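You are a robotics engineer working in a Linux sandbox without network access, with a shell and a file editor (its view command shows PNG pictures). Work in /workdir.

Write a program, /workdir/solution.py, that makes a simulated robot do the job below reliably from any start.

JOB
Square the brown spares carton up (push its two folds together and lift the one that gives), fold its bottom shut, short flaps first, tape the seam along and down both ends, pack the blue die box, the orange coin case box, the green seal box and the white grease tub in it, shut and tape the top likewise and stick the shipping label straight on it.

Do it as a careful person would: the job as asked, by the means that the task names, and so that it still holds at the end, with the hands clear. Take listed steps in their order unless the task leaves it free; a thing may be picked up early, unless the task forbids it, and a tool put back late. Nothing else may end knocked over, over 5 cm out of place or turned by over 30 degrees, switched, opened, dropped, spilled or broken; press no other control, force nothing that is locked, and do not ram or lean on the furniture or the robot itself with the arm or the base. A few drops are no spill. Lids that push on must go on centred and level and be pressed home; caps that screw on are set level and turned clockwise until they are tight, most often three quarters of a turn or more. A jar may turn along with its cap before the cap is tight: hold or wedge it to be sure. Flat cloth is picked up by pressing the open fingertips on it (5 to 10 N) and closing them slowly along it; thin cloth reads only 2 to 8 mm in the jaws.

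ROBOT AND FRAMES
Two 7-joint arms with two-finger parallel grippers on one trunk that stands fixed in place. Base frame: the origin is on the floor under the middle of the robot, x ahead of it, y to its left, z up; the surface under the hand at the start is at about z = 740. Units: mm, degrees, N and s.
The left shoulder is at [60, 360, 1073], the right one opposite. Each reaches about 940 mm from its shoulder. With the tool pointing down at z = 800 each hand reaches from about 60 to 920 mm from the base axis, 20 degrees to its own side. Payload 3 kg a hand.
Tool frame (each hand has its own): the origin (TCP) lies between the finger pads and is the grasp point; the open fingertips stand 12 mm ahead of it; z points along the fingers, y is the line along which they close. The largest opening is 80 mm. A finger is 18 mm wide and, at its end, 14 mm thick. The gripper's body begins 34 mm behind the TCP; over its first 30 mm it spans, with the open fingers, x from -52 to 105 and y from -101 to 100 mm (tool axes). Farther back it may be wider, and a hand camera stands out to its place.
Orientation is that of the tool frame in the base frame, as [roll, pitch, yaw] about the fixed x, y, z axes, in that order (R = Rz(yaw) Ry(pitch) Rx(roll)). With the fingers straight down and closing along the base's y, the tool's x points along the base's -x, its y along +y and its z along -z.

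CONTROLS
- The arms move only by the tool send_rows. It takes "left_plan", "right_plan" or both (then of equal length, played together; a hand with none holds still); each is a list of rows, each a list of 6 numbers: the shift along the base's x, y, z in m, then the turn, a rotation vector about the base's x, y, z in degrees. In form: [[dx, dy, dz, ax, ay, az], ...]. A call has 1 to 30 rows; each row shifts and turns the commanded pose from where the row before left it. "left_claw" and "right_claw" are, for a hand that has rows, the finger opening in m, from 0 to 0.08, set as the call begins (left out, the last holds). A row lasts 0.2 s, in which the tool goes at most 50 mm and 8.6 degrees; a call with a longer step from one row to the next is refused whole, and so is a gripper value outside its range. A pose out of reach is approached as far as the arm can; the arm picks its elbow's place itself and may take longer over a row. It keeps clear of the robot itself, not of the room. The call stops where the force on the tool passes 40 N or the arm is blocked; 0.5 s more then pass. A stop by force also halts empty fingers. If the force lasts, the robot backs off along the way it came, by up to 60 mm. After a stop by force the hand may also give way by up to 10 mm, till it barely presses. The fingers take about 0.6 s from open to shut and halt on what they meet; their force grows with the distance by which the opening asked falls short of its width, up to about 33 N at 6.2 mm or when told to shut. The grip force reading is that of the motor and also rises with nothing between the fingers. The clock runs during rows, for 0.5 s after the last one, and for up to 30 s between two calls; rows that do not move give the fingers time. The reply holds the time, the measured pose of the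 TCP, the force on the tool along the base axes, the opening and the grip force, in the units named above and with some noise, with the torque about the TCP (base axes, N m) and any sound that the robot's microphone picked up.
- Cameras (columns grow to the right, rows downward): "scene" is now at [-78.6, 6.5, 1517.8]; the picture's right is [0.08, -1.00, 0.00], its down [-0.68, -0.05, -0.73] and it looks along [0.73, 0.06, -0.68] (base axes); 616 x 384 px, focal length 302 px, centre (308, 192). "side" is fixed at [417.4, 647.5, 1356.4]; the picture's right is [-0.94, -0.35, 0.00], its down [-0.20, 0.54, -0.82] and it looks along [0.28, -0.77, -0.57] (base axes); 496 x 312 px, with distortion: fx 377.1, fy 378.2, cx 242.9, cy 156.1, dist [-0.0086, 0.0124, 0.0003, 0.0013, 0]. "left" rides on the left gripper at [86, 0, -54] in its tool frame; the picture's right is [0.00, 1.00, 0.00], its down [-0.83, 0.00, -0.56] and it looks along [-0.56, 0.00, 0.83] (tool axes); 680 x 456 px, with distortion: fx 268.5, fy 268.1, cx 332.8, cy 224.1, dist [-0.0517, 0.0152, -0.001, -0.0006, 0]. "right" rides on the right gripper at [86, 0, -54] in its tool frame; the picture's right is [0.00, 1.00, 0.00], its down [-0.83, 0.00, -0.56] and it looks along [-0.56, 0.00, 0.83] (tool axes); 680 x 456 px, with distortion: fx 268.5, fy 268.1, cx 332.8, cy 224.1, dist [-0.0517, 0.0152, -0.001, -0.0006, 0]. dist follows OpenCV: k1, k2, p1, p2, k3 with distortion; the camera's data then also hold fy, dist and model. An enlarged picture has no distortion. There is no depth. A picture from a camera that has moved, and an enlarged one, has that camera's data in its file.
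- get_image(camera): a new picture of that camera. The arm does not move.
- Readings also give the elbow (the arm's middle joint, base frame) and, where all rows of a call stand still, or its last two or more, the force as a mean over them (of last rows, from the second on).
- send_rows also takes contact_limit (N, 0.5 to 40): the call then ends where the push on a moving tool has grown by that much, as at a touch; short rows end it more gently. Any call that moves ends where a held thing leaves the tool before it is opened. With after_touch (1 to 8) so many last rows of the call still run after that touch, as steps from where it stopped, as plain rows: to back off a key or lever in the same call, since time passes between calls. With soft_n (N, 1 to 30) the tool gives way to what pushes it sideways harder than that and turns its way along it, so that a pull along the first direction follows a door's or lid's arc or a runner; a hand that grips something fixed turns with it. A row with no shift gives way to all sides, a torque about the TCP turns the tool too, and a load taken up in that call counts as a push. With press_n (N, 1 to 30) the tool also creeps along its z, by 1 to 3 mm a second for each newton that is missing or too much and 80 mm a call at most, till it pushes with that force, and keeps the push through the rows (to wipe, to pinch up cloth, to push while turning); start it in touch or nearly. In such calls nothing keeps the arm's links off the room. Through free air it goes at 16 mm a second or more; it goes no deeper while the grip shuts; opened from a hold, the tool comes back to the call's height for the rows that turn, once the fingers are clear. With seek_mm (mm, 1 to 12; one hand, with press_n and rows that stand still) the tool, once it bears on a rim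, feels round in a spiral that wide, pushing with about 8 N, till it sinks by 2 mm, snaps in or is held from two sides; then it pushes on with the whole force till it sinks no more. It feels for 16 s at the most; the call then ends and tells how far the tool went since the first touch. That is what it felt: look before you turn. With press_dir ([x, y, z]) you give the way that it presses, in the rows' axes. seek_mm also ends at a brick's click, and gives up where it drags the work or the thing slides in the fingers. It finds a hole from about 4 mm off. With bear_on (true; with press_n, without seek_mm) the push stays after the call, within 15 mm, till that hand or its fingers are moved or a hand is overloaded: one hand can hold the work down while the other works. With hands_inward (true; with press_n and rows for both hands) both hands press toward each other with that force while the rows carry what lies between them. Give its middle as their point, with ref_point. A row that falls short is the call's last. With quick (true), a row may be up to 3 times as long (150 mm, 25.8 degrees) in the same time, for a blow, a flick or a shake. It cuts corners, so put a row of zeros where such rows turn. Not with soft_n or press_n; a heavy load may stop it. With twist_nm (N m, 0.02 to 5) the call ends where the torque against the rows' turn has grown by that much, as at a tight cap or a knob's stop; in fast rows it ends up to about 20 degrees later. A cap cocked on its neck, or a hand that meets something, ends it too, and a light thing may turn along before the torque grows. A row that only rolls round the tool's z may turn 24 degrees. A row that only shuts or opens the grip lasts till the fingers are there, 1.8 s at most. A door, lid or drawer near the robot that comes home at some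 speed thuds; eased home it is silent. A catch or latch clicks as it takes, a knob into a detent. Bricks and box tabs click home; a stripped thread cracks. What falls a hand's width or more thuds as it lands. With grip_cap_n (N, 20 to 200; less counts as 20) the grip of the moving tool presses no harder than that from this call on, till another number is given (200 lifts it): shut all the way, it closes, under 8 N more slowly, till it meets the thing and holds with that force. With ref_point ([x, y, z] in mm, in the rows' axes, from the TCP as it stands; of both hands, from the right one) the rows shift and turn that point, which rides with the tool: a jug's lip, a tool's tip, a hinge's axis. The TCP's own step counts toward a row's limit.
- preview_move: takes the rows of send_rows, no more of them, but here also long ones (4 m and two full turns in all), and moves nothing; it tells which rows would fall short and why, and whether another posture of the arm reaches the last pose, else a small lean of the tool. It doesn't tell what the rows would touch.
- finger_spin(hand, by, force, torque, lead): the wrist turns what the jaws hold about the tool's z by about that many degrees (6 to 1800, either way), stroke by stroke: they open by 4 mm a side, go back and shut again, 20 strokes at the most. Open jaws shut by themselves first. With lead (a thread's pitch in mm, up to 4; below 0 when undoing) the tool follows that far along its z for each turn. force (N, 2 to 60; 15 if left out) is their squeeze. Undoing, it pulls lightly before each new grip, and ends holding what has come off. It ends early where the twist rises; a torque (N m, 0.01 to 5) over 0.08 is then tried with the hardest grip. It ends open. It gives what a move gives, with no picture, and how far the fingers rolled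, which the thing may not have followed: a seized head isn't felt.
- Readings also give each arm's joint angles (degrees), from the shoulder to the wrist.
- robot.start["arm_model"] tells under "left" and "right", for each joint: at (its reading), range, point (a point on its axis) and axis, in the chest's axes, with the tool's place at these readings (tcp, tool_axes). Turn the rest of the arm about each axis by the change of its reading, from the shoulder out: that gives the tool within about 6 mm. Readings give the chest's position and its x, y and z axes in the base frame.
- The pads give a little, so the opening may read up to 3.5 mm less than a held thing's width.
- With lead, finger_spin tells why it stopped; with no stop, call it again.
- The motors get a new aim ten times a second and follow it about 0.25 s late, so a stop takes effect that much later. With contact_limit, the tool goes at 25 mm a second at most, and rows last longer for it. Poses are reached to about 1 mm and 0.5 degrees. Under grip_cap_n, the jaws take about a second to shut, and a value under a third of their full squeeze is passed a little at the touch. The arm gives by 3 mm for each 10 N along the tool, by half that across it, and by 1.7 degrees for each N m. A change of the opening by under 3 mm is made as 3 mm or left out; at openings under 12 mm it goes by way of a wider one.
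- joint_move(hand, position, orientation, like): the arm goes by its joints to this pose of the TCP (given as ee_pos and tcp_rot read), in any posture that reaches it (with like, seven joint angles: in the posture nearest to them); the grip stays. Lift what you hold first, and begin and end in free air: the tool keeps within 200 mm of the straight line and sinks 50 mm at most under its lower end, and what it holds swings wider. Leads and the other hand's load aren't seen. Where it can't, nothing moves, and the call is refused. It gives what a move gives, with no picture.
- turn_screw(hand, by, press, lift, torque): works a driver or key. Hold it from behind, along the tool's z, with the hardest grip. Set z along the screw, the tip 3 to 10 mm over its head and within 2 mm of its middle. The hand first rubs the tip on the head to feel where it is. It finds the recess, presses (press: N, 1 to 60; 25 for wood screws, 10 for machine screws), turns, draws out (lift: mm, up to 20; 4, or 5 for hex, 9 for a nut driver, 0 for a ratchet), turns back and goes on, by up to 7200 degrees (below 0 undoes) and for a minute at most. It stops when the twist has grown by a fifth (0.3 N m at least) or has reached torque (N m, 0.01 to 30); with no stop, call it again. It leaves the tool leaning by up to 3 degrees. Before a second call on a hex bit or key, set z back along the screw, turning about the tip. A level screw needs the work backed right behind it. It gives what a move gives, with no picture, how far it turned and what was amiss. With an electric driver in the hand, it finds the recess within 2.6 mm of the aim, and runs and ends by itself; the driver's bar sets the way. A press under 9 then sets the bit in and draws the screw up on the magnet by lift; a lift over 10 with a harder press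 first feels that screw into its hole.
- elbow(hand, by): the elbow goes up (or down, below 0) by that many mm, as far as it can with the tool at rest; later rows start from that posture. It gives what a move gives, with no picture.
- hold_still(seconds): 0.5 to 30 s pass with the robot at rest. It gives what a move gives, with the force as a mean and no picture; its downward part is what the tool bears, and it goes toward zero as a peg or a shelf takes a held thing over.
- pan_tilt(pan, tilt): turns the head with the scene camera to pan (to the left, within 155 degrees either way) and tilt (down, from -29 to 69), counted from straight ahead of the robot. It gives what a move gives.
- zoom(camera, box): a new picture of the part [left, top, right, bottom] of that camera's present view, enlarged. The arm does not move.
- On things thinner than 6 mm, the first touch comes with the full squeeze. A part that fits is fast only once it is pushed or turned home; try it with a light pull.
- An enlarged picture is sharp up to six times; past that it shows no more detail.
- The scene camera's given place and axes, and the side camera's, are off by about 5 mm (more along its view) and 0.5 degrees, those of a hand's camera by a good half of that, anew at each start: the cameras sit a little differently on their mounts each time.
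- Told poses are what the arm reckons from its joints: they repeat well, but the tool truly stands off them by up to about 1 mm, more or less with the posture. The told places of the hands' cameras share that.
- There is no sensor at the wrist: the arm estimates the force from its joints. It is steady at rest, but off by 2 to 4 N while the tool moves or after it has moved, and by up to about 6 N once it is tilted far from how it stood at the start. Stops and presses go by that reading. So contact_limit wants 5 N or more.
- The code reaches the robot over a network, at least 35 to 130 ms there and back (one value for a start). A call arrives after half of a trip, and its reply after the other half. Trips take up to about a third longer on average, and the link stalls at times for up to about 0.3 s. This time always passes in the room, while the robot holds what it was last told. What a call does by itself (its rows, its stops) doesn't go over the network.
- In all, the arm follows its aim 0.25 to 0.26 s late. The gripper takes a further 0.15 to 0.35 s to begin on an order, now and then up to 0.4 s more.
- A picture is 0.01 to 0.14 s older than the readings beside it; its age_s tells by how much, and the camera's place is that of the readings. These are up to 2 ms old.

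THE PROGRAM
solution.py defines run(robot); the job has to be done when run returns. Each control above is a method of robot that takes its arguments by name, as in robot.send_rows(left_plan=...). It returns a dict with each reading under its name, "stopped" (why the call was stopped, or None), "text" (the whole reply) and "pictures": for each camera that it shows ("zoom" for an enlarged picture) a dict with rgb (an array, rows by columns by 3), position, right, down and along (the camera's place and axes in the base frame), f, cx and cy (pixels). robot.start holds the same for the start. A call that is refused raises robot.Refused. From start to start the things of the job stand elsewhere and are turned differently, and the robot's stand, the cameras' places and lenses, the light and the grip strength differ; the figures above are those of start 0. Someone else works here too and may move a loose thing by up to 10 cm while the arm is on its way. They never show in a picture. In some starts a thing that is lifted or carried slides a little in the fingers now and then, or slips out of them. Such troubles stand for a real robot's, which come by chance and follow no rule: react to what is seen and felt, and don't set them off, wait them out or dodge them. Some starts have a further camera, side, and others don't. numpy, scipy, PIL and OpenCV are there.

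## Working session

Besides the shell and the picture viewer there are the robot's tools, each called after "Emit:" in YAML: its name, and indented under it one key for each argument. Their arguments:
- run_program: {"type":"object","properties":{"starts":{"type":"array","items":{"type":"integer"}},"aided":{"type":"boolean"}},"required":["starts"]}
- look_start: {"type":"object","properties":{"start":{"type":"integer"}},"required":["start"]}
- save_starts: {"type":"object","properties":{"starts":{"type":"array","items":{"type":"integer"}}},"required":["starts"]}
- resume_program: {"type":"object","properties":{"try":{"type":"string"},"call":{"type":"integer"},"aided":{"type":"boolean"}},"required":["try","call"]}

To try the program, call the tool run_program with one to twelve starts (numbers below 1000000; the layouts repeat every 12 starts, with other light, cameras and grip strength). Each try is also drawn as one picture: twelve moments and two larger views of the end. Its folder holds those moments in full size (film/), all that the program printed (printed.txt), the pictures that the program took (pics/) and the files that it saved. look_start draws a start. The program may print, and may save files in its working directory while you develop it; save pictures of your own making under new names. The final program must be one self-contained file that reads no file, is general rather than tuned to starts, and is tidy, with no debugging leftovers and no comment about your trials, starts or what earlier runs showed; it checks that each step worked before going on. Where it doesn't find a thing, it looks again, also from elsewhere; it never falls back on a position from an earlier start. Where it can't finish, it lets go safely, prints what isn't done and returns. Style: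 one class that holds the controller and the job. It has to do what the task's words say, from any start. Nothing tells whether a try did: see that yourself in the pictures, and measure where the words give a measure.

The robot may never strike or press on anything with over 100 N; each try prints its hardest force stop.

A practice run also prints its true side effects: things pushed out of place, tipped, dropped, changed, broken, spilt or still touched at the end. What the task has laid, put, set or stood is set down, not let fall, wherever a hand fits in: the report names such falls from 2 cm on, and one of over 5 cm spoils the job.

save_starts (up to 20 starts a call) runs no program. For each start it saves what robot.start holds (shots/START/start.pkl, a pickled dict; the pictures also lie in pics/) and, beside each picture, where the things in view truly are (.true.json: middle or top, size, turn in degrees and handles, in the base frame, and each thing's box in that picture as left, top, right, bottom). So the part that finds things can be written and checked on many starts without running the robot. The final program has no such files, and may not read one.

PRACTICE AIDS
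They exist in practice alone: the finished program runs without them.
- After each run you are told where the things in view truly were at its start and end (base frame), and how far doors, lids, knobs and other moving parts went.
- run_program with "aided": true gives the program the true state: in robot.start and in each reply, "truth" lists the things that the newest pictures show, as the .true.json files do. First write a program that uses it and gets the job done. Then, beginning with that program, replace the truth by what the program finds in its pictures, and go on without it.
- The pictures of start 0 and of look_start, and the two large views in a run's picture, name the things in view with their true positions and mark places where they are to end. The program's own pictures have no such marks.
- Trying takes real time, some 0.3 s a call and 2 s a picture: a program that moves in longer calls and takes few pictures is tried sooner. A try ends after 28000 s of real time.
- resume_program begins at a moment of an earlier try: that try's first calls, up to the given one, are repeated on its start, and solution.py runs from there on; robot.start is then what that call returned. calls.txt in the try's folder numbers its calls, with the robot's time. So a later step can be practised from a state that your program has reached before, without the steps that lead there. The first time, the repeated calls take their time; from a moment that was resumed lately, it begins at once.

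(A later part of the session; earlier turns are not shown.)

```bash
cd /workdir/v2; ls -la . dev; cat mk; cat a_head.py a_shapes.py
```

```text
.:
total 140
drwxr-xr-x 2 agent agent  4096 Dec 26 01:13 .
drwxr-xr-x 8 agent agent  4096 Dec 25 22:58 ..
-rw-r--r-- 1 agent agent  2922 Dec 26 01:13 a_head.py
-rw-r--r-- 1 agent agent  7148 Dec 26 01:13 a_shapes.py
-rw-r--r-- 1 agent agent  7087 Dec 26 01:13 b_ctrl.py
-rw-r--r-- 1 agent agent 11398 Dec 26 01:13 c_eyes.py
-rw-r--r-- 1 agent agent 12903 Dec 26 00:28 d_carton.py
-rw-r--r-- 1 agent agent  4357 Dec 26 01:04 e_tape.py
-rw-r--r-- 1 agent agent 13363 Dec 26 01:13 f_goods.py
-rw-r--r-- 1 agent agent  1126 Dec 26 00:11 g_label.py
-rwxr-xr-x 1 agent agent   260 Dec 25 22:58 mk
-rw-r--r-- 1 agent agent   875 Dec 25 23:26 rect.py
-rw-r--r-- 1 agent agent  4130 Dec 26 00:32 truth.py
-rw-r--r-- 1 agent agent  1043 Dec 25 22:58 x1.py
-rw-r--r-- 1 agent agent   858 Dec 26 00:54 x10.py
-rw-r--r-- 1 agent agent  2725 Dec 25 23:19 x2.py
-rw-r--r-- 1 agent agent  1676 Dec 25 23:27 x3.py
-rw-r--r-- 1 agent agent  2812 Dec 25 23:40 x4.py
-rw-r--r-- 1 agent agent   999 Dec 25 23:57 x5.py
-rw-r--r-- 1 agent agent  1018 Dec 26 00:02 x6.py
-rw-r--r-- 1 agent agent  1706 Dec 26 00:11 x7.py
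-rw-r--r-- 1 agent agent   255 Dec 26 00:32 x8.py
-rw-r--r-- 1 agent agent  1649 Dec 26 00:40 x9.py
#!/bin/sh
cd /workdir/v2; cat a_*.py b_*.py $(ls c_*.py 2>/dev/null) d_*.py $(ls e_*.py f_*.py g_*.py 2>/dev/null) truth.py "$@" > ../solution.py; python3 -m pyflakes ../solution.py 2>/dev/null; python3 -c "import ast;ast.parse(open('../solution.py').read())"
"""Squares a flat carton, shuts and tapes its bottom, packs it, shuts and tapes its top and labels it.

Lengths are in mm and angles in degrees, in the robot's base frame. A pose is (point, rotation matrix).
"""
import itertools
from types import SimpleNamespace

import cv2
import numpy as np
from scipy.optimize import minimize
from scipy.spatial.transform import Rotation

X, Y, Z = np.eye(3)
HANDS = {'left': 1, 'right': -1}
SHOULDERS = {hand: np.array([60.0, 360.0 * side, 1073.0]) for hand, side in HANDS.items()}
POSTURE = [5, -12, -3, 132, 0, 61, 0]
DOWN = np.diag([-1.0, 1.0, -1.0])
TABLE = 740.0

LENGTH, WIDTH, HEIGHT, FLAP, BOARD = 220.0, 150.0, 101.0, 75.0, 3.4
RIM_INVERTED, RIM_UPRIGHT, FLOOR = TABLE + 177.0, TABLE + 104.4, TABLE + 3.4
WORK_INSET, WORK_Y, WORK_YAW = 98.0, -110.0, -14.0

GUN_GRIP, GUN_HEIGHT, HANDLE_WIDTH = 58.0, TABLE + 29, 22.0
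ROLLER, ROLLER_RADIUS = np.array([GUN_GRIP - 235, -33.0, 0.0]), 12.0
LABEL_LENGTH, LABEL_WIDTH, LABEL_HEIGHT, LABEL_FOLD = 114.0, 76.0, TABLE + 75, 19.0

GOODS = {'blue': (70.0, 50.0, 40.0), 'orange': (65.0, 50.0, 35.0), 'green': (75.0, 45.0, 25.0), 'red': (48.0, 48.0, 38.0)}
NAMES = {'blue': 'die box', 'orange': 'coin case box', 'green': 'seal box', 'red': 'grease tub'}
PARKING, PARKING_FROM = {'green': 560, 'red': 480, 'blue': 400, 'orange': 320}, 320
# In packing order: jaws on the long side, the hand's tilt, the place to the left of the seam, how far from the
# middle and how far below the top it is gripped, and what it lies on. All stay clear of the short flaps' sweep.
PACKING = {'blue': (True, 25, -45, 0, 4, None), 'orange': (False, 18, 22, 20, 2, None),
           'green': (False, 15, 26, 24, 8, 'orange'), 'red': (False, 15, -44, 0, 20, 'blue')}


def vec(*values):
    return np.array(values, float)


def unit(v):
    return v / np.linalg.norm(v)


def sin(angle):
    return np.sin(np.radians(angle))


def cos(angle):
    return np.cos(np.radians(angle))


def heading(angle):
    return vec(cos(angle), sin(angle), 0)


def bearing(v):
    return np.degrees(np.arctan2(v[1], v[0]))


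def wrap(angle, period=360):
    return (angle + period / 2) % period - period / 2


def at_height(point, z):
    return vec(point[0], point[1], z)


def turn(axis, angle):
    return Rotation.from_rotvec(unit(axis) * angle, degrees=True).as_matrix()


def turn_vector(matrix):
    return Rotation.from_matrix(matrix).as_rotvec(degrees=True)


def frame(z, x):
    """The tool's rotation with its fingers along z and its camera towards x."""
    z = unit(z)
    x = unit(x - z * (x @ z))
    return np.column_stack([x, np.cross(z, x), z])


def tilted(camera, tilt):
    """Fingers down and tilted towards the camera's side, which faces the heading camera."""
    return frame(heading(camera) * sin(tilt) - Z * cos(tilt), heading(camera))


def span(first, last, step):
    return np.linspace(first, last, int(np.ceil(abs(last - first) / step)) + 1)


def ramp(value, no, yes):
    """Evidence from -1, where value reaches no, to 1, where it reaches yes."""
    return np.clip(2 * (value - no) / (yes - no) - 1, -1, 1)


def block(xs, ys, zs):
    return np.array([(x, y, z) for x in xs for y in ys for z in zs], float)


def drum(x, y, radius, zs):
    return np.array([(x + radius * cos(a), y + radius * sin(a), z) for a in range(0, 360, 15) for z in zs])


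def placed(parts, x, y, yaw):
    """A shape (a list of convex parts, each an array of corners) stood on the table."""
    rotation = turn(Z, yaw)
    return [part @ rotation.T + (x, y, TABLE) for part in parts]


def project(view, points):
    local = (points - view.origin) @ view.axes
    return local[..., :2] / np.maximum(local[..., 2:], 5) * view.focal + view.centre


def back_project(view, pixel, z):
    ray = view.axes @ np.append((pixel - view.centre) / view.focal, 1)
    return view.origin + ray * (z - view.origin[2]) / min(ray[2], -1e-3)


def silhouette(view, parts):
    mask = np.zeros(view.light.shape, np.uint8)
    for part in parts:
        cv2.fillConvexPoly(mask, cv2.convexHull(np.round(project(view, part) * 16).astype(np.int32)), 1, shift=4)
    return mask


def sample(view, image, points):
    """The image's values at the points, and NaN where the view doesn't show them."""
    columns, rows = np.moveaxis(np.round(project(view, points)).astype(int), -1, 0)
    height, width = image.shape
    inside = (0 <= rows) & (rows < height) & (0 <= columns) & (columns < width)
    rows, columns = rows.clip(0, height - 1), columns.clip(0, width - 1)
    return np.where(inside & view.open[rows, columns], image[rows, columns], np.nan)


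def evidence(view, *materials):
    """How much each pixel looks like one of the materials: -1 to 1, and 0 where the fingers hide the room."""
    red, blue, light = view.red, view.blue, view.light
    tests = {
        'table': lambda: [ramp(np.hypot(red, blue), 0.2, 0.1), ramp(light, 0.6, 0.4), ramp(light, -1.0, -0.7)],
        'card': lambda: [ramp(red - blue, 0.18, 0.42), ramp(red, 0.03, 0.15), ramp(blue, -0.03, -0.15), ramp(red, 0.75, 0.6)],
        'tape': lambda: [ramp(blue, -0.45, -0.62), ramp(red, 0.25, 0.35), ramp(red, 0.75, 0.6)],
        'white': lambda: [ramp(light, 0.35, 0.65), ramp(red - blue, 0.35, 0.2)],
        'blue': lambda: [ramp(blue, 0.25, 0.45), ramp(red, -0.15, -0.35)],
        'green': lambda: [ramp(red, -0.35, -0.6), ramp(blue, -0.25, -0.42)],
        'orange': lambda: [ramp(red, 0.5, 0.66), ramp(blue, -0.3, -0.5)],
        'red': lambda: [ramp(red, 0.45, 0.8), ramp(blue, -0.5, -0.3)],
    }
    return np.max([np.min(tests[material](), axis=0) for material in materials], axis=0) * view.open


def fit(views, maps, shape, start, steps):
    """Varies the arguments of shape till its silhouettes cover the most evidence.

    Returns them, and a grade up to 1 that tells how well the inside differs from the surroundings.
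    """
    soft = [cv2.GaussianBlur(image, (0, 0), 1.2) for image in maps]

    def loss(values):
        parts = shape(*values)
        return -sum(float(image[silhouette(view, parts).view(bool)].sum()) for view, image in zip(views, soft))

    best = vec(*start)
    for scale in (1, 0.25):
        simplex = np.vstack([best, best + np.diag(steps) * scale])
        best = minimize(loss, best, method='Nelder-Mead',
                        options={'initial_simplex': simplex, 'xatol': 0.15, 'fatol': np.inf, 'maxfev': 400}).x
    inside, around = [], []
    for view, image in zip(views, maps):
        mask = silhouette(view, shape(*best))
        near, far = (cv2.dilate(mask, np.ones((size, size), np.uint8)) for size in (5, 11))
        inside += list(image[(mask > 0) & view.open])
        around += list(image[(far > near) & view.open])
    grade = (np.mean(inside) - np.mean(around)) / 2 if min(len(inside), len(around)) > 60 else 0
    return best, grade


def blobs(view, image, z, least):
    """The middles of the patches of evidence that would cover at least so many mm2 at height z, largest first."""
    mask = cv2.morphologyEx((image > 0).astype(np.uint8), cv2.MORPH_CLOSE, np.ones((5, 5), np.uint8))
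    _, _, stats, middles = cv2.connectedComponentsWithStats(mask)
    found = []
    for pixels, middle in zip(stats[1:, cv2.CC_STAT_AREA], middles[1:]):
        point, beside, below = (back_project(view, middle + step, z) for step in ((0, 0), (1, 0), (0, 1)))
        area = pixels * np.linalg.norm(np.cross(beside - point, below - point))
        if area > least and pixels > 25:
            found.append((area, point))
    return [point for _, point in sorted(found, key=lambda patch: -patch[0])]


FLAT = [block((-LENGTH / 2 - 2, LENGTH / 2 + WIDTH + 2), (-HEIGHT / 2 - FLAP, HEIGHT / 2 + FLAP), (2, 9))]
GUN = [block((-60 - GUN_GRIP, 68 - GUN_GRIP), (-9.6, 9.6), (13, 45.2)), drum(131 - GUN_GRIP, 26.5, 36, (58,))]
LID = [drum(0, 0, 24.5, (29, 38))]
TUBS = [[drum(0, 0, 24, (0, 38))], [drum(0, 0, 24, (-19, 19)) @ turn(X, 90) + 24 * Z]]
LABEL = [block((-LABEL_LENGTH / 2, LABEL_LENGTH / 2), (-LABEL_WIDTH / 2, LABEL_WIDTH / 2), (LABEL_HEIGHT - TABLE,))]


def tube(lean):
    """The opened carton, lying on a long wall."""
    corners = block((-LENGTH / 2 - BOARD, LENGTH / 2 + BOARD), (-HEIGHT / 2 - FLAP, HEIGHT / 2 + FLAP), (0, WIDTH + 2 * BOARD))
    return [corners + corners[:, 2:] * vec(sin(lean), 0, cos(lean) - 1)]


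def standing(rim, short, left, right):
    """The standing carton, with its short, left and right upper flaps leaning inward by these angles."""
    length, width, rim = LENGTH / 2 + BOARD, WIDTH / 2 + BOARD, rim - TABLE
    parts = [block((-length, length), (-width, width), (0, rim))]
    for side, angle in ((1, left), (-1, right)):
        flap = block((2 - LENGTH / 2, LENGTH / 2 - 2), (0, BOARD), (0, FLAP)) @ turn(X, angle).T
        parts.append((flap + (0, WIDTH / 2, rim)) * (1, side, 1))
        flap = block((0, BOARD), (2 - WIDTH / 2, WIDTH / 2 - 2), (0, FLAP)) @ turn(Y, -short).T
        parts.append((flap + (LENGTH / 2, 0, rim - BOARD)) * (side, 1, 1))
    return parts


def box(size):
    length, width, height = size
    return [block((-length / 2, length / 2), (-width / 2, width / 2), (0, height))]


def cloud(xs, ys, zs):
    """Points about 10 mm apart that fill a block."""
    return block(*(span(*limits, 10) for limits in (xs, ys, zs)))


HAND = np.vstack([cloud((-24, 24), (-101, 101), (-94, -34)), cloud((-52, 52), (-45, 45), (-200, -50)),
                  cloud((24, 106), (-22, 22), (-76, -36))])


def fingers(opening):
    """Points that fill both fingers, in the tool's axes."""
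    points = cloud((-9, 9), (opening / 2, opening / 2 + 14), (-34, 12))
    points[:, 1] += np.interp(points[:, 2], [-34, -8], [12, 0])
    return np.vstack([points, points * (1, -1, 1)])


def hits(points, things, margin):
    """Whether any of the points lies within margin of one of the things that stand on the table."""
    for thing in things:
        local = (points - thing.point) @ turn(Z, thing.yaw)
        if (np.abs(local) < np.multiply(thing.size, (0.5, 0.5, 1)) + margin).all(axis=1).any():
            return True
    return Falsels: cannot access 'dev': No such file or directory
```

```bash
cd /workdir/v2; cat b_ctrl.py c_eyes.py
```

```text
class CartonJob:
    """The controller of both arms, the eyes and the steps of the job."""

    def __init__(self, robot):
        self.robot = robot
        self.state = robot.start
        self.aim = {hand: self.pose(hand) for hand in HANDS}
        self.heard = ''
        self.edge = None
        self.mid, self.yaw = None, None
        self.gun_shift, self.gun_droop = np.zeros(3), 0.0
        self.goods, self.label, self.overview = {}, None, None
        self.carton_block, self.packed_height = None, {}
        self.load, self.dropped = None, False
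        self.mount = dict.fromkeys(HANDS, np.zeros(3))
        self.table_tone = dict.fromkeys(HANDS, vec(0, -0.14, 4.45))

    # ------------------------------------------------------------------ control

    def call(self, name, **arguments):
        reply = getattr(self.robot, name)(**arguments)
        if 'left_ee_pos' in reply:
            self.state = reply
        self.heard += ' '.join(line for line in reply['text'].split('\n') if line.startswith('heard'))
        self.dropped = self.dropped or 'held thing left' in reply['text']
        return reply

    def pose(self, hand):
        rotation = Rotation.from_euler('xyz', self.state[hand + '_tcp_rot'], degrees=True)
        return vec(*self.state[hand + '_ee_pos']), rotation.as_matrix()

    def force(self, hand):
        return vec(*self.state[hand + '_ft_force'])

    def opening(self, hand):
        return self.state[hand + '_grip_width']

    def move(self, paths, step=45, spin=8, claws=None, rest=0, **options):
        """Takes each hand through its waypoints (point, rotation[, mm a row]); None keeps a value.

        Returns False if the motion ended early.
        """
        rows = {hand: [] for hand in paths}
        poses = {hand: [self.aim[hand]] for hand in paths}
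        for index in range(max(map(len, paths.values()))):
            legs, count = {}, 1
            for hand, path in paths.items():
                point, rotation, *pace = path[min(index, len(path) - 1)]
                p, r = poses[hand][-1]
                shift = np.zeros(3) if point is None else point - p
                twist = np.zeros(3) if rotation is None else turn_vector(rotation @ r.T)
                legs[hand] = shift, twist
                need = max(np.linalg.norm(shift) / (pace[0] if pace else step), np.linalg.norm(twist) / spin)
                count = max(count, int(np.ceil(need - 1e-6)))
            for hand, (shift, twist) in legs.items():
                delta = Rotation.from_rotvec(twist / count, degrees=True).as_matrix()
                for _ in range(count):
                    p, r = poses[hand][-1]
                    poses[hand].append((p + shift / count, delta @ r))
                    rows[hand].append([*map(float, shift / count / 1000), *map(float, twist / count)])
        for hand in paths:
            rows[hand] += [[0.0] * 6] * rest
            poses[hand] += poses[hand][-1:] * rest
        total = len(rows[hand])
        size = int(np.ceil(total / np.ceil(total / 30)))
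        jaws = {hand + '_claw': float(width) / 1000 for hand, width in (claws or {}).items()}
        for first in range(0, total, size):
            plans = {hand + '_plan': rows[hand][first:first + size] for hand in paths}
            reply = self.call('send_rows', **plans, **jaws, **options)
            jaws = {}
            if reply['stopped'] or 'out of reach' in reply['text']:
                self.settle(*paths)
                return False
            for hand in paths:
                self.aim[hand] = poses[hand][min(first + size, total)]
        return True

    def settle(self, *hands):
        """Takes the measured poses for the commanded ones."""
        for hand in hands:
            self.aim[hand] = self.pose(hand)

    def go(self, hand, *path, claw=None, **options):
        return self.move({hand: list(path)}, claws=None if claw is None else {hand: claw}, **options)

    def shift(self, hand, offset, **options):
        return self.go(hand, (self.aim[hand][0] + offset, None), **options)

    def grip(self, hand, width, **options):
        self.go(hand, (None, None), claw=width, rest=3, **options)
        return self.opening(hand)

    def need(self, condition, complaint):
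        if not condition:
            raise RuntimeError(complaint)

    def camera_heading(self, hand):
        """Where the camera's side faces, counted on past a full turn as the last joint is."""
        point, rotation = self.aim[hand]
        rough = 180 + bearing(point - SHOULDERS[hand]) + HANDS[hand] * self.state[hand + '_joint angles'][6]
        return rough + wrap(bearing(rotation[:, 0]) - rough)

    def swing(self, hand, point, camera, tilt=0, **options):
        """Takes a hand that points roughly down to point, turning it the way round that its wrist allows."""
        start, rotation = self.aim[hand]
        first, lean = self.camera_heading(hand), np.degrees(np.arcsin(rotation[2, 0]))
        shares = np.linspace(0, 1, 2 + int(abs(camera - first) / 45))[1:]
        path = [(start + (point - start) * s, tilted(first + (camera - first) * s, lean + (tilt - lean) * s)) for s in shares]
        return self.go(hand, *path, rest=2, **options)

    @staticmethod
    def reaches(hand, point, camera, tilt):
        """Whether the arm can hold this pose, with its last joint and its stretch within their limits."""
        fingers = tilted(camera, tilt)[:, 2]
        flange = point - 207 * fingers - SHOULDERS[hand]
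        wrist = flange - 88 * unit(flange - fingers * (flange @ fingers))
        roll = HANDS[hand] * (camera - 180 - bearing(flange))
        return np.linalg.norm(wrist) < 706 and -195 < roll < 114

    def home(self, *hands, claw=None, then=None):
        """Raises the hands and draws them aside, fingers down and elbows up; then takes them to these points."""
        places = {hand: vec(520, WORK_Y + 380 * HANDS[hand], TABLE + 340) for hand in hands}
        claws = None if claw is None else dict.fromkeys(hands, claw)
        upright = all(np.abs(turn_vector(self.aim[hand][1] @ DOWN.T)).max() < 30 for hand in hands)
        paths = {hand: [(at_height(self.aim[hand][0], max(self.aim[hand][0][2], TABLE + 300)), None)] for hand in hands}
        if not (upright and then):
            self.move({hand: paths[hand] + [(places[hand], DOWN)] for hand in hands}, claws=claws)
            for hand in hands:
                joints = self.state[hand + '_joint angles']
                if np.abs(np.subtract(joints, POSTURE)).max() > 60:
                    self.call('joint_move', hand=hand, position=list(places[hand]), orientation=[180, 0, 180], like=POSTURE)
            self.settle(*hands)
            paths = {hand: [] for hand in hands}
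        if then:
            self.move({hand: paths[hand] + [(at_height(then[hand], max(then[hand][2], TABLE + 300)), DOWN), (then[hand], None)]
                       for hand in hands}, claws=claws, rest=2)

    @property
    def along(self):
        return heading(self.yaw)

    @property
    def across(self):
        return heading(self.yaw + 90)


    # ------------------------------------------------------------------ eyes

    def look(self, hand):
        """A picture of a hand's camera: its place, and its colours as logarithms relative to the table's."""
        picture = self.call('get_image', camera=hand)['pictures'][hand]
        axes = np.column_stack([picture['right'], picture['down'], picture['along']])
        focal, centre = vec(picture['f'], picture.get('fy', picture['f'])), vec(picture['cx'], picture['cy'])
        lens = np.array([[focal[0], 0, centre[0]], [0, focal[1], centre[1]], [0, 0, 1]])
        rgb = cv2.undistort(np.asarray(picture['rgb'], np.float32), lens, vec(*picture.get('dist', [0] * 5)))
        logs = np.log(cv2.GaussianBlur(rgb, (0, 0), 0.7) + 6)
        tones = logs[..., 0] - logs[..., 1], logs[..., 2] - logs[..., 1], logs.mean(axis=2)
        view = SimpleNamespace(origin=picture['position'] + axes @ self.mount[hand], axes=axes, focal=focal,
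                               centre=centre, rgb=rgb, light=tones[2], hand=self.pose(hand))
        point, rotation = view.hand
        gap = self.opening(hand) / 2
        finger = np.vstack([block((-11, 11), (gap - 1, gap + 16), (12,)), block((-13, 13), (gap + 2, gap + 28), (-34,))])
        parts = [finger, finger * (1, -1, 1), block((-22, 22), (-100, 100), (-33, -40))]
        view.open = silhouette(view, [part @ rotation.T + point for part in parts]) == 0
        grid = block(range(600, 950, 8), range(-650, 450, 8), (TABLE,))
        values = np.column_stack([sample(view, tone, grid) for tone in tones])
        grey = values[np.abs(values[:, :2] - self.table_tone[hand][:2]).max(axis=1) < 0.16]
        if len(grey) > 300:
            self.table_tone[hand] = np.median(grey, axis=0)
        view.red, view.blue, view.light = (tone - np.float32(base) for tone, base in zip(tones, self.table_tone[hand]))
        return view

    def calibrate(self, hand, view):
        """Finds how the camera sits on its mount, from the outlines of the black pads of the open fingers."""
        point, rotation = view.hand
        slopes = [cv2.Sobel(cv2.GaussianBlur(view.light, (0, 0), 1), -1, *order) / 8 for order in ((1, 0), (0, 1))]
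        outline = np.array([(9, 0.5, 9.2), (9, 9.8, 9.2), (9, 9.8, -5.8), (-9, 9.8, -5.8), (-9, 1, -5.8)])
        outline[:, 1] += self.opening(hand) / 2
        expected, found, reach = [], [], 40
        for side in (1, -1):
            corners = project(view, outline * (1, side, 1) @ rotation.T + point)
            votes = 0
            for first, last in zip(corners, corners[1:]):
                outward = side * unit(last - first)[::-1] * (1, -1)
                contrast = np.clip(slopes[0] * outward[0] + slopes[1] * outward[1], -0.12, 0.12).astype(np.float32)
                for pixel in np.linspace(first, last, 14)[1:-1]:
                    votes = votes + cv2.getRectSubPix(contrast, (2 * reach + 1,) * 2, tuple(map(float, pixel)))
            peak = np.unravel_index(np.argmax(cv2.GaussianBlur(votes, (0, 0), 0.8)), votes.shape)
            expected.append(corners.mean(axis=0) - view.centre)
            found.append(expected[-1] + peak[::-1] - reach)
        depth = (rotation @ outline.mean(axis=0) + point - view.origin) @ view.axes[:, 2]
        true_depth = depth * (expected[0] - expected[1])[0] / (found[0] - found[1])[0]
        aside = (np.mean(expected, axis=0) * depth - np.mean(found, axis=0) * true_depth) / view.focal
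        offset = vec(*aside, depth - true_depth)
        if abs((found[0] - found[1])[1]) > 6 or np.abs(offset).max() > 15:
            return None
        self.mount[hand] = offset
        return offset

    @staticmethod
    def edge_in(view):
        """Where the table's front edge passes the work place, or None."""
        xs, ys = np.arange(440, 700.0), np.arange(WORK_Y - 500, WORK_Y + 200, 10.0)
        grid = block(xs, ys, (TABLE,)).reshape(len(xs), len(ys), 3)
        table = cv2.blur(np.nan_to_num(sample(view, evidence(view, 'table'), grid)), (1, 15))
        step = table[16:] - table[:-16]

        def strength(row, slope):
            rows = np.clip(row + np.round(slope * (ys - WORK_Y)).astype(int), 0, len(step) - 1)
            return step[rows, range(len(ys))].mean()

        best, row = max((strength(row, slope), row) for row in range(len(step)) for slope in np.linspace(-0.1, 0.1, 21))
        return xs[row + 8] if best > 0.6 else None

    def search(self, views, seeds, materials, shapes, yaws, least, within, best=0.6):
        """The best fit of one of the shapes on a patch of the material seeds: (index, x, y, yaw), or None."""
        maps = [cv2.morphologyEx(evidence(view, *materials), cv2.MORPH_CLOSE, np.ones((5, 5), np.uint8)) * view.open
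                for view in views]
        middle = np.vstack(shapes[0]).mean(axis=0)
        points = [point for view in views for point in blobs(view, evidence(view, seeds), TABLE + middle[2], least)
                  if within(point)]
        result, tried = None, []
        for point in points:
            if len(tried) > 3 or any(np.linalg.norm(point - other) < 40 for other in tried):
                continue
            tried.append(point)
            for index, shape in enumerate(shapes):
                starts = [(*(point - turn(Z, yaw) @ middle)[:2], yaw) for yaw in yaws]
                start = max(starts, key=lambda s: sum(image[silhouette(view, placed(shape, *s)) > 0].sum()
                                                      for view, image in zip(views, maps)))
                values, grade = fit(views, maps, lambda *s: placed(shape, *s), start, (10, 10, 10))
                self.last = grade
                if grade - 0.04 * (index > 0) > best:
                    best, result = grade, (index, *values)
        return result

    def find(self, what, hand, spots, finder):
        """Looks down from each of the spots in turn (None: from where the hand is) till finder has a result."""
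        for spot in spots:
            if spot is not None:
                self.swing(hand, spot, 180, claw=80)
            result = finder(self.look(hand))
            if result is not None:
                return result
        raise RuntimeError(f'cannot find the {what}')

    def survey(self):
        """Calibrates the hands' cameras and finds the table's edge, the label, the carton and the goods."""
        spots = {hand: [vec(650 + dx, WORK_Y + 280 * side + dy, TABLE + 320 + dz)
                        for dx, dy, dz in ((0, 0, 0), (60, -90 * side, -20), (-50, 70 * side, 30), (70, 90 * side, -40))]
                 for hand, side in HANDS.items()}
        self.move({hand: [(at_height(self.aim[hand][0], TABLE + 320), None), (spots[hand][0], DOWN)] for hand in HANDS},
                  claws=dict.fromkeys(HANDS, 80), rest=2)
        for hand in HANDS:
            spots[hand][0] = None
            self.find('pads of the fingers', hand, spots[hand], lambda view: self.calibrate(hand, view))
        self.edge = self.find('edge of the table', 'right', spots['right'], self.edge_in)
        self.see_flat(spots['right'])
        self.label = self.find('label', 'left', spots['left'], self.label_in)
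        self.overview = self.look('left')
        for colour in GOODS:
            self.see_goods(colour, spots['left'])

    def on_table(self, point):
        return self.edge - 10 < point[0] < self.edge + 420

    def see_flat(self, spots):
        def finder(view):
            return self.search([view], 'card', ['card'], [FLAT], range(-150, -29, 10), 20000, self.on_table, 0.85)

        _, x, y, self.yaw = self.find('flat carton', 'right', spots, finder)
        self.mid = vec(x, y, TABLE)

    def label_in(self, view):
        """The point on the label's middle line where its stiff end begins, and the way that it points."""
        found = self.search([view], 'white', ['white'], [LABEL], range(-60, 61, 15), 3000,
                            lambda point: self.on_table(point) and -200 < point[1] < 450, 0.8)
        if found:
            way = heading(wrap(found[3], 180))
            return vec(*found[1:3], LABEL_HEIGHT) - LABEL_FOLD * way, way

    def watch(self, height):
        """Takes both hands to either side of the carton, above height, and returns their views."""
        self.home(*HANDS, claw=80, then={hand: at_height(self.mid + vec(-20, 185 * side, 0), height + 85)
                                         for hand, side in HANDS.items()})
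        return [self.look(hand) for hand in HANDS]

    def see_carton(self, views, shape, extras=(), steps=()):
        """Fits shape(*extras) to the card in the views; on success moves mid and yaw and returns the extras."""
        maps = [evidence(view, 'card') for view in views]
        for dx, dy, turned in ((0, 0, 0), (0, 70, 25), (0, -70, -25), (70, 0, -25), (-70, 0, 25), (0, 0, 60), (0, 0, -60)):
            start = self.mid[0] + dx, self.mid[1] + dy, self.yaw + turned, *extras
            values, grade = fit(views, maps, lambda x, y, yaw, *more: placed(shape(*more), x, y, yaw), start, (12, 12, 5, *steps))
            self.last = grade
            if grade > 0.8:
                self.mid, self.yaw = vec(*values[:2], TABLE), self.yaw + wrap(values[2] - self.yaw, 180)
                return list(values[3:])
        return None

    def see_standing(self, rim, short=0, long=0):
        """Measures the standing carton and returns the angles of its long flaps; it must be as expected."""
        for lift in (0, 70):
            views = self.watch(rim + FLAP * cos(short if abs(long) > 45 else 0) + lift)
            if long == 90:
                angles = self.see_carton(views, lambda: standing(rim, 90, 90, 90))
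            else:
                angles = self.see_carton(views, lambda left, right: standing(rim, short, left, right), (long, long), (8, 8))
            if angles is not None:
                return angles
        raise RuntimeError('the carton does not stand as it should')

    def handle_in_hand(self):
        """How far the gun has pivoted and slid along the fingers, from the width of its handle row by row."""
        view = self.look('right')
        point, rotation = view.hand
        slope = np.gradient(cv2.GaussianBlur(view.rgb[..., 0] - view.rgb[..., 1], (0, 0), 1), axis=1)
        red, points = evidence(view, 'red') > 0, []
        for row in range(10, 280, 4):
            columns = np.flatnonzero(red[row, 170:500]) + 170
            if len(columns) < 30 or columns[-1] - columns[0] > len(columns) + 6:
                continue
            windows = [(np.arange(column - 4, column + 5), sign) for column, sign in ((columns[0], 1), (columns[-1], -1))]
            first, last = (np.average(window, weights=np.maximum(sign * slope[row, window], 1e-3) ** 2) for window, sign in windows)
            ray = view.axes @ np.append((vec((first + last) / 2, row) - view.centre) / view.focal, 1)
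            points.append((view.origin + ray * HANDLE_WIDTH * view.focal[0] / (last - first) - point) @ rotation)
        self.need(len(points) > 15, 'the gun is not in the hand')
        x, _, z = np.transpose(points)
        keep = np.ones(len(x), bool)
        for _ in range(3):
            line = np.polyfit(x[keep], z[keep], 1)
            errors = np.abs(z - np.polyval(line, x))
            keep = errors <= np.percentile(errors, 75)
        self.gun_droop, self.gun_shift[2] = -np.degrees(np.arctan(line[0])) - 0.5, line[1] + 11.5
```

```bash
cd /workdir/v2; cat d_carton.py e_tape.py
```

```text
    # ------------------------------------------------------------------ squaring

    def drag_flat(self):
        """Slides the flat carton under two fingertips to where both hands can work on it."""
        target = vec(self.edge + WORK_INSET, WORK_Y - 10, TABLE)

        def over(share, turned, height):
            yaw = self.yaw + (-90 - self.yaw) * turned
            point = self.mid + (target - self.mid) * share + 100 * heading(yaw) + height * Z
            return point, turn(Z, yaw + 90) @ DOWN

        self.go('right', over(0, 0, 70), (*over(0, 0, 30), 20), (*over(0, 0, 20), 4), claw=80, rest=1)
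        self.go('right', over(0.7, 0.3, 20), over(1, 1, 20), step=12, spin=3, rest=1)
        self.shift('right', 200 * Z)

    def open_flat(self):
        """Pushes the folds together, lifts the right one and leans the tube over so that it stays square."""
        mid, u, v = self.mid, self.along, self.across
        hinge = mid + u * LENGTH / 2 + BOARD * Z
        upright = turn(v, 14) @ turn(Z, self.yaw + 90) @ DOWN

        def lifter(angle, push=0.0, sink=0.0):
            fold = hinge + WIDTH * (u * cos(angle) + Z * sin(angle))
            fold = fold - push * unit(fold - hinge + LENGTH * u) + Z * (np.interp(angle, [90, 130], [2, 5]) - sink)
            return fold - upright @ vec(0, -40, 12), upright

        def stop(angle, push):
            lean = np.interp(angle, [15, 60], [2.5, 27])
            rotation = turn(v, -lean) @ turn(Z, self.yaw) @ DOWN
            give = max(0.0, 75 * (cos(77) / sin(77) - cos(angle) / sin(angle)))
            point = mid - u * (LENGTH / 2 - push + give) - rotation @ vec(-9, 0, 9)
            return at_height(point, TABLE + 0.8 + 12 * cos(lean) + 8 * sin(lean)), rotation

        clear = {'left': stop(2, -10), 'right': lifter(2, -10)}
        self.move({hand: [(p + 120 * Z, r), (p + 40 * Z, r), (p + 8 * Z, r, 12), (p, r, 2.5)]
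                   for hand, (p, r) in clear.items()}, claws={'left': 0, 'right': 80})
        self.move({'left': [stop(2, 8)], 'right': [lifter(2, 8)]}, step=2, rest=1)
        angles = (8, 15, 25, 45, 60, 70, 80, 90, 100)
        pushes = np.interp(angles, [8, 15, 25, 45, 80], [8, 7, 5, 3, 2])
        self.move({'left': [stop(a, push) for a, push in zip(angles, pushes)],
                   'right': [lifter(a, push, np.interp(a, [45, 90], [0, 6])) for a, push in zip(angles, pushes)]},
                  step=6, spin=3)
        point = self.aim['left'][0]
        self.go('left', (point - 30 * u + 5 * Z, None, 10), (point - 190 * u + 170 * Z - 60 * v, None))
        self.go('right', *[(*lifter(a, 0, np.interp(a, [100, 130], [6, 4])), 12 if a < 127 else 3)
                           for a in (110, 118, 126, 133)], rest=18)
        self.go('right', *[(*lifter(a), 14) for a in range(125, 70, -10)], (lifter(75)[0] + 30 * u + 60 * Z, None))

    # ------------------------------------------------------------------ turning the carton

    def carry_between_hands(self, poses, outward, apart=25):
        """Shuts both hands on the carton at the first poses, follows the others, sets it down and lets go."""
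        def near(hand, gap, height=0):
            point, rotation = poses[hand][0]
            return point + gap * outward[hand][0] + height * Z, rotation

        self.move({hand: [near(hand, apart + 25, 170), near(hand, apart + 5, 20), (*near(hand, apart), 15)]
                   for hand in HANDS}, claws=dict.fromkeys(HANDS, 44))
        self.move({hand: [near(hand, 0)] for hand in HANDS}, step=4, rest=1)
        self.move({hand: poses[hand][1:] for hand in HANDS}, step=15, spin=6, rest=1)
        paths = {}
        for hand in HANDS:
            point, out = self.aim[hand][0], outward[hand][1]
            paths[hand] = [(point + 12 * out, None, 4), (point + 55 * out + 30 * Z, None, 25),
                           (point + 80 * out + 220 * Z, None)]
        self.move(paths)

    def stand_up(self):
        """Turns the lying tube by a quarter so that the flaps that faced the robot are on top."""
        u, v = self.along, self.across
        half_height, half_depth = WIDTH / 2 + BOARD, HEIGHT / 2 + FLAP
        centre = self.mid + half_height * Z
        target = vec(self.edge + WORK_INSET + 10, WORK_Y, TABLE)
        poses, outward = {}, {}
        for hand, side in HANDS.items():
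            out = -side * u
            rotation = frame(-out * cos(15) + v * sin(15), -v)
            point = self.mid + 110 * Z + out * (LENGTH / 2 + BOARD - 5) - rotation @ vec(8, 0, 12)
            poses[hand], outward[hand] = [(point, rotation)], (out, out)
            for angle in (0, 10, 20, 30, 45, 60, 70, 80, 90):
                swing = turn(-u, angle)
                middle = at_height(centre + (target - centre) * angle / 90,
                                   TABLE + half_height * cos(angle) + half_depth * sin(angle) + 12)
                poses[hand].append((middle + swing @ (point - centre), swing @ rotation))
            poses[hand].append((poses[hand][-1][0] - 13 * Z, None, 3))
        self.carry_between_hands(poses, outward)
        self.mid = target

    def swing_round(self):
        """Pinches the near long flap and turns the carton on the table till its seam points at the robot."""
        target = vec(self.edge + WORK_INSET, WORK_Y, TABLE)
        rotation = frame(-Z, self.along)
        pinch = at_height(self.mid - self.across * (WIDTH + BOARD) / 2, RIM_INVERTED + FLAP - 14)
        self.go('right', (pinch + 70 * Z, rotation), (pinch, None, 15), claw=50)
        self.grip('right', 0, grip_cap_n=200)
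        path = []
        for share in np.linspace(0, 1, 7)[1:]:
            swing = turn(Z, (WORK_YAW - self.yaw) * share)
            path.append((self.mid + (target - self.mid) * share + swing @ (pinch - self.mid), swing @ rotation))
        self.go('right', *path, step=14, spin=6, rest=1)
        self.grip('right', 40)
        self.shift('right', 70 * Z)
        self.mid, self.yaw = target, WORK_YAW

    def turn_over(self):
        """Lifts the carton by its long walls and turns it end over end onto its taped bottom."""
        top, grip_height = RIM_INVERTED + BOARD, TABLE + 112
        centre = at_height(self.mid, (TABLE + top) / 2)
        target = vec(self.edge + WORK_INSET, WORK_Y, centre[2])
        poses, outward = {}, {}
        for hand, side in HANDS.items():
            out = side * self.across
            touch = at_height(self.mid, grip_height) + out * (WIDTH / 2 + BOARD - 5)

            def held(angle, lift):
                dip = np.interp(angle, [0, 90, 180], [8, 0, -18])
                rotation = frame(-out * cos(dip) - Z * sin(dip), -Z)
                point = touch - rotation[:, 2] * 12 + out * 8 * abs(sin(dip))
                swing = turn(Z, (WORK_YAW - self.yaw) * angle / 180) @ turn(self.across, angle)
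                rise = (LENGTH / 2 + BOARD) * sin(angle) + (centre[2] - TABLE) * (abs(cos(angle)) - 1) + lift
                return centre + (target - centre) * angle / 180 + rise * Z + swing @ (point - centre), swing @ rotation

            poses[hand] = [held(0, 0), *[held(angle, 14) for angle in range(0, 181, 15)], (*held(180, -1), 3)]
            outward[hand] = out, side * heading(WORK_YAW + 90)
        self.carry_between_hands(poses, outward)
        self.mid, self.yaw = at_height(target, TABLE), WORK_YAW

    # ------------------------------------------------------------------ flaps

    def on_flap(self, hinge, inward, angle, radius, rotation, corners, gap):
        """The pose in which the nearest of the fingertip's corners (tool axes) touches a flap.

        The flap stands on hinge and leans inward by angle. The tip lies radius from the hinge and gap from the
        flap's inner face: outside the flap if gap is positive.
        """
        up = inward * sin(angle) + Z * cos(angle)
        normal = np.sign(gap) * (Z * sin(angle) - inward * cos(angle))
        corners = np.array(corners, float) @ rotation.T
        tip = corners.mean(axis=0)
        return hinge + up * radius + normal * (abs(gap) + tip @ normal - (corners @ normal).min()) - tip, rotation

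    def fold_short_flaps(self, rim):
        """Bends both short flaps far in with one finger each, so that they spring back to level."""
        def press(hand, angle, back=0.0):
            side = HANDS[hand]
            inward = side * self.along
            tilt, lean = (np.interp(angle, [60, 140], [25, 14]), 0) if hand == 'left' else (np.interp(angle, [30, 110], [-8, 0]), 18)
            rotation = turn(self.along, lean) @ frame(inward * sin(tilt) - Z * cos(tilt), side * self.across)
            hinge = at_height(self.mid - inward * LENGTH / 2, rim - BOARD) + self.across * lean
            finger = np.sign(rotation[:, 1] @ inward)
            corners = [(x, finger * y, 13) for x in (-8, 8) for y in (40, 54)]
            radius = np.interp(angle, [0, 90, 135], [52, 45, 34])
            return self.on_flap(hinge, inward, angle, radius, rotation, corners, BOARD + back)

        ready = {hand: press(hand, 0, 16) for hand in HANDS}
        self.move({hand: [(p + 70 * Z, r), (p, r, 20)] for hand, (p, r) in ready.items()},
                  claws=dict.fromkeys(HANDS, 80))
        self.move({hand: [press(hand, angle) for angle in span(0, 165, 11)] for hand in HANDS}, step=6, rest=22)
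        self.move({hand: [*[(*press(hand, angle), 10) for angle in span(140, 70, 18)],
                          (press(hand, 70)[0] + 110 * Z, None)] for hand in HANDS})

    def on_long_flap(self, hand, rim, angle, tilt, gap, radius=48, ahead=0):
        inward = -HANDS[hand] * self.across
        rotation = frame(inward * sin(tilt) - Z * cos(tilt), -inward * cos(tilt) - Z * sin(tilt))
        hinge = at_height(self.mid - inward * WIDTH / 2 + ahead * self.along, rim)
        return self.on_flap(hinge, inward, angle, radius, rotation, [(-9, 0, 12), (9, 0, 12)], gap)

    def spread_long_flaps(self):
        """Bends both long flaps outward till they stay out of the way of a hand in the carton."""
        def press(hand, angle, back=0.0):
            return self.on_long_flap(hand, RIM_UPRIGHT, angle, 20, -0.1 - back, 54)

        ready = {hand: press(hand, 0, 16) for hand in HANDS}
        self.move({hand: [(p + 70 * Z, r), (p, r, 15)] for hand, (p, r) in ready.items()},
                  claws=dict.fromkeys(HANDS, 60))
        self.move({hand: [press(hand, angle) for angle in span(0, -130, 11)] for hand in HANDS}, step=7, rest=15)
        self.move({hand: [*[(*press(hand, angle), 12) for angle in span(-115, -60, 18)],
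                          (press(hand, -60)[0] + 110 * Z, None)] for hand in HANDS})

    def fold_long_flaps(self, rim, start=0):
        """Brings both long flaps from the angle start down onto the short ones and keeps them there."""
        def press(hand, angle, back=0.0):
            tilt = np.interp(angle, [-80, -10], [70, 25])
            return self.on_long_flap(hand, rim, angle, tilt, BOARD + back, ahead=35 if hand == 'right' else 20)

        paths = {}
        for hand, side in HANDS.items():
            point, rotation = press(hand, start, 22)
            aside = point + side * self.across * (50 if start < -20 else 0)
            paths[hand] = [(aside + 90 * Z, rotation), (aside, None, 25), (point, None, 12)]
        self.move(paths, claws=dict.fromkeys(HANDS, 60))
        self.move({hand: [press(hand, angle) for angle in span(start, 0, 10)] for hand in HANDS}, step=6)
        self.need(self.move({hand: [press(hand, angle) for angle in (10, 20, 30, 40)] for hand in HANDS},
                            step=4, contact_limit=18), 'jam')
        self.move({hand: [press(hand, angle) for angle in span(50, 92, 11)] for hand in HANDS}, step=6, rest=10)
        self.go('left', *[(*press('left', angle), 10) for angle in (75, 60, 45, 30)],
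                (press('left', 30)[0] + 60 * Z + 30 * self.across, None))

    def hold_seam(self, rim):
        """Folds the left flap again with one finger of the left hand, whose other finger takes over the right flap."""
        rotation = frame(sin(20) * self.along - cos(20) * Z, -self.along)
        hinge = at_height(self.mid + self.across * WIDTH / 2 - 90 * self.along, rim)

        def press(angle, back=0.0):
            corners = [(x, y, 12) for x in (-9, 9) for y in (25, 39)]
            point, _ = self.on_flap(hinge, -self.across, angle, WIDTH / 2 - 32, rotation, corners, BOARD + back)
            return point - Z * np.interp(angle, [45, 90], [0, 5]), rotation

        self.go('left', (press(20, 10)[0] + 70 * Z + 50 * self.across, rotation), (press(20, 10)[0] + 50 * Z, None),
                (*press(20, 10), 12), claw=50)
        self.need(self.go('left', *[press(angle) for angle in span(20, 90, 10)], step=4, rest=1), 'the long flaps do not go down')
        self.go('right', (self.aim['right'][0] + 12 * Z, None, 6), (self.aim['right'][0] + 90 * Z - 90 * self.across, None))

    # ------------------------------------------------------------------ taping

    def gun_pose(self, point, rake):
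        """The hand's pose with the roller's middle at point and the handle rake above the way it rolls."""
        ahead = -self.along
        rotation = frame(np.cross(ahead, Z), cos(rake) * ahead + sin(rake) * Z)
        tool = rotation @ turn(Y, -self.gun_droop)
        return point - rotation @ ROLLER - tool @ self.gun_shift, tool

    def hold_beside_seam(self, top):
        """Moves the left hand from the seam to the rim of the left flap, out of the gun's way."""
        rotation = frame(-sin(35) * self.across - cos(35) * Z, self.across)
        point = at_height(self.mid - 30 * self.along + 64 * self.across, top + 9)
        self.go('left', (self.aim['left'][0] + 30 * Z - 20 * self.along, None, 10),
                (point + 120 * self.across - 80 * self.along + 46 * Z, rotation),
                (point + 20 * self.across + 26 * Z, None), (point + 10 * Z, None, 10), (point, None, 3), claw=60, rest=1)

    def take_gun(self):
        """Grips the gun by its handle, close to its head, and lifts it; returns the pose it was taken in."""
        handle, yaw = self.see_gun()
        grasp = at_height(handle + GUN_GRIP * heading(yaw), GUN_HEIGHT), turn(Z, yaw) @ DOWN
        self.go('right', (grasp[0] + 45 * Z, grasp[1]), (grasp[0] + 20 * Z, None, 12), (*grasp, 6), claw=48)
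        self.need(19 < self.grip('right', 0, grip_cap_n=200) < 25, 'the gun is not in the hand')
        self.need(self.go('right', (grasp[0] + 20 * Z, None, 6), (grasp[0] + 60 * Z, None, 15),
                          (vec(700, -450, TABLE + 260), DOWN)), 'the gun was lost')
        return grasp

    def put_gun_back(self, grasp):
        self.need(self.go('right', (vec(640, -450, TABLE + 300), DOWN), rest=1), 'the gun was lost')
        self.feel_gun()
        rotation = grasp[1] @ turn(Y, -self.gun_droop)
        point = grasp[0] - rotation @ self.gun_shift
        self.need(self.go('right', (point + 50 * Z, rotation), (point + 12 * Z, None, 12)), 'the gun was lost')
        self.go('right', (point, None, 3))
        self.grip('right', 48)
        self.go('right', (point + 55 * Z, None, 20), (point + 130 * Z - 90 * X, None))

    def roll(self, top, *stations, **options):
        """Takes the roller through stations (along the seam from its middle, above the top, rake)."""
        path = [self.gun_pose(at_height(self.mid + self.along * u, top + z), rake) for u, z, rake in stations]
        self.need(self.go('right', *path, rest=2, **options) and self.opening('right') < 26, 'the gun met something')

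    def lay_tape(self, top):
        """Rolls the tape up the far end, along the seam and down the near end, and parts it."""
        end, radius = LENGTH / 2 + BOARD, ROLLER_RADIUS
        self.roll(top, (end + 35, 70, 90))
        self.settle('right')
        self.feel_gun()
        self.roll(top, (end + 26, 20, 90), (end + 24, -50, 90), step=20)
        unloaded = self.force('right')[2]
        self.heard = ''
        self.roll(top, (end + radius - 8, -50, 90), step=2.5)
        self.roll(top, (end + radius - 8, -10, 90), (end + 6, 0, 90), step=5)
        self.roll(top, *[(end + r * cos(a), r * sin(a), 90) for a, r in ((30, 7), (60, 9), (90, 9))],
                  (end - 12, radius - 3, 90), step=3)
        for _ in range(4):
            missing = 9 - (self.force('right')[2] - unloaded)
            if abs(missing) < 2:
                break
            self.gun_shift[0] += np.clip(missing / 2.7, -2.5, 2.5)
            self.roll(top, (end - 12, radius - 3, 90), step=1.5)
        self.roll(top, (-8, radius - 3, 90), step=6)
        self.need('rip' in self.heard, 'no tape came off the gun')
        self.hold_beside_seam(top)
        self.roll(top, *[(u, radius - np.interp(u, [-100, -8], [4.5, 3]), np.interp(u, [-100, -8], [40, 90]))
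                         for u in span(-18, 8 - end, 10)], step=8, spin=3)
        self.roll(top, (-end - 4, 9, 40), (-end - 16, 5, 40), (-end - 17, -7, 40), (-end - 5, -8, 40), step=3)
        self.roll(top, (-end - 5, -50, 40), step=4)
        self.heard = ''
        self.roll(top, (-end - 22, -50, 40), step=5)
        self.roll(top, (-end - 60, -52, 50), (-end - 110, -50, 70), (-end - 165, -30, 90), step=20, spin=6)
        self.roll(top, (-end - 150, 60, 90))
```

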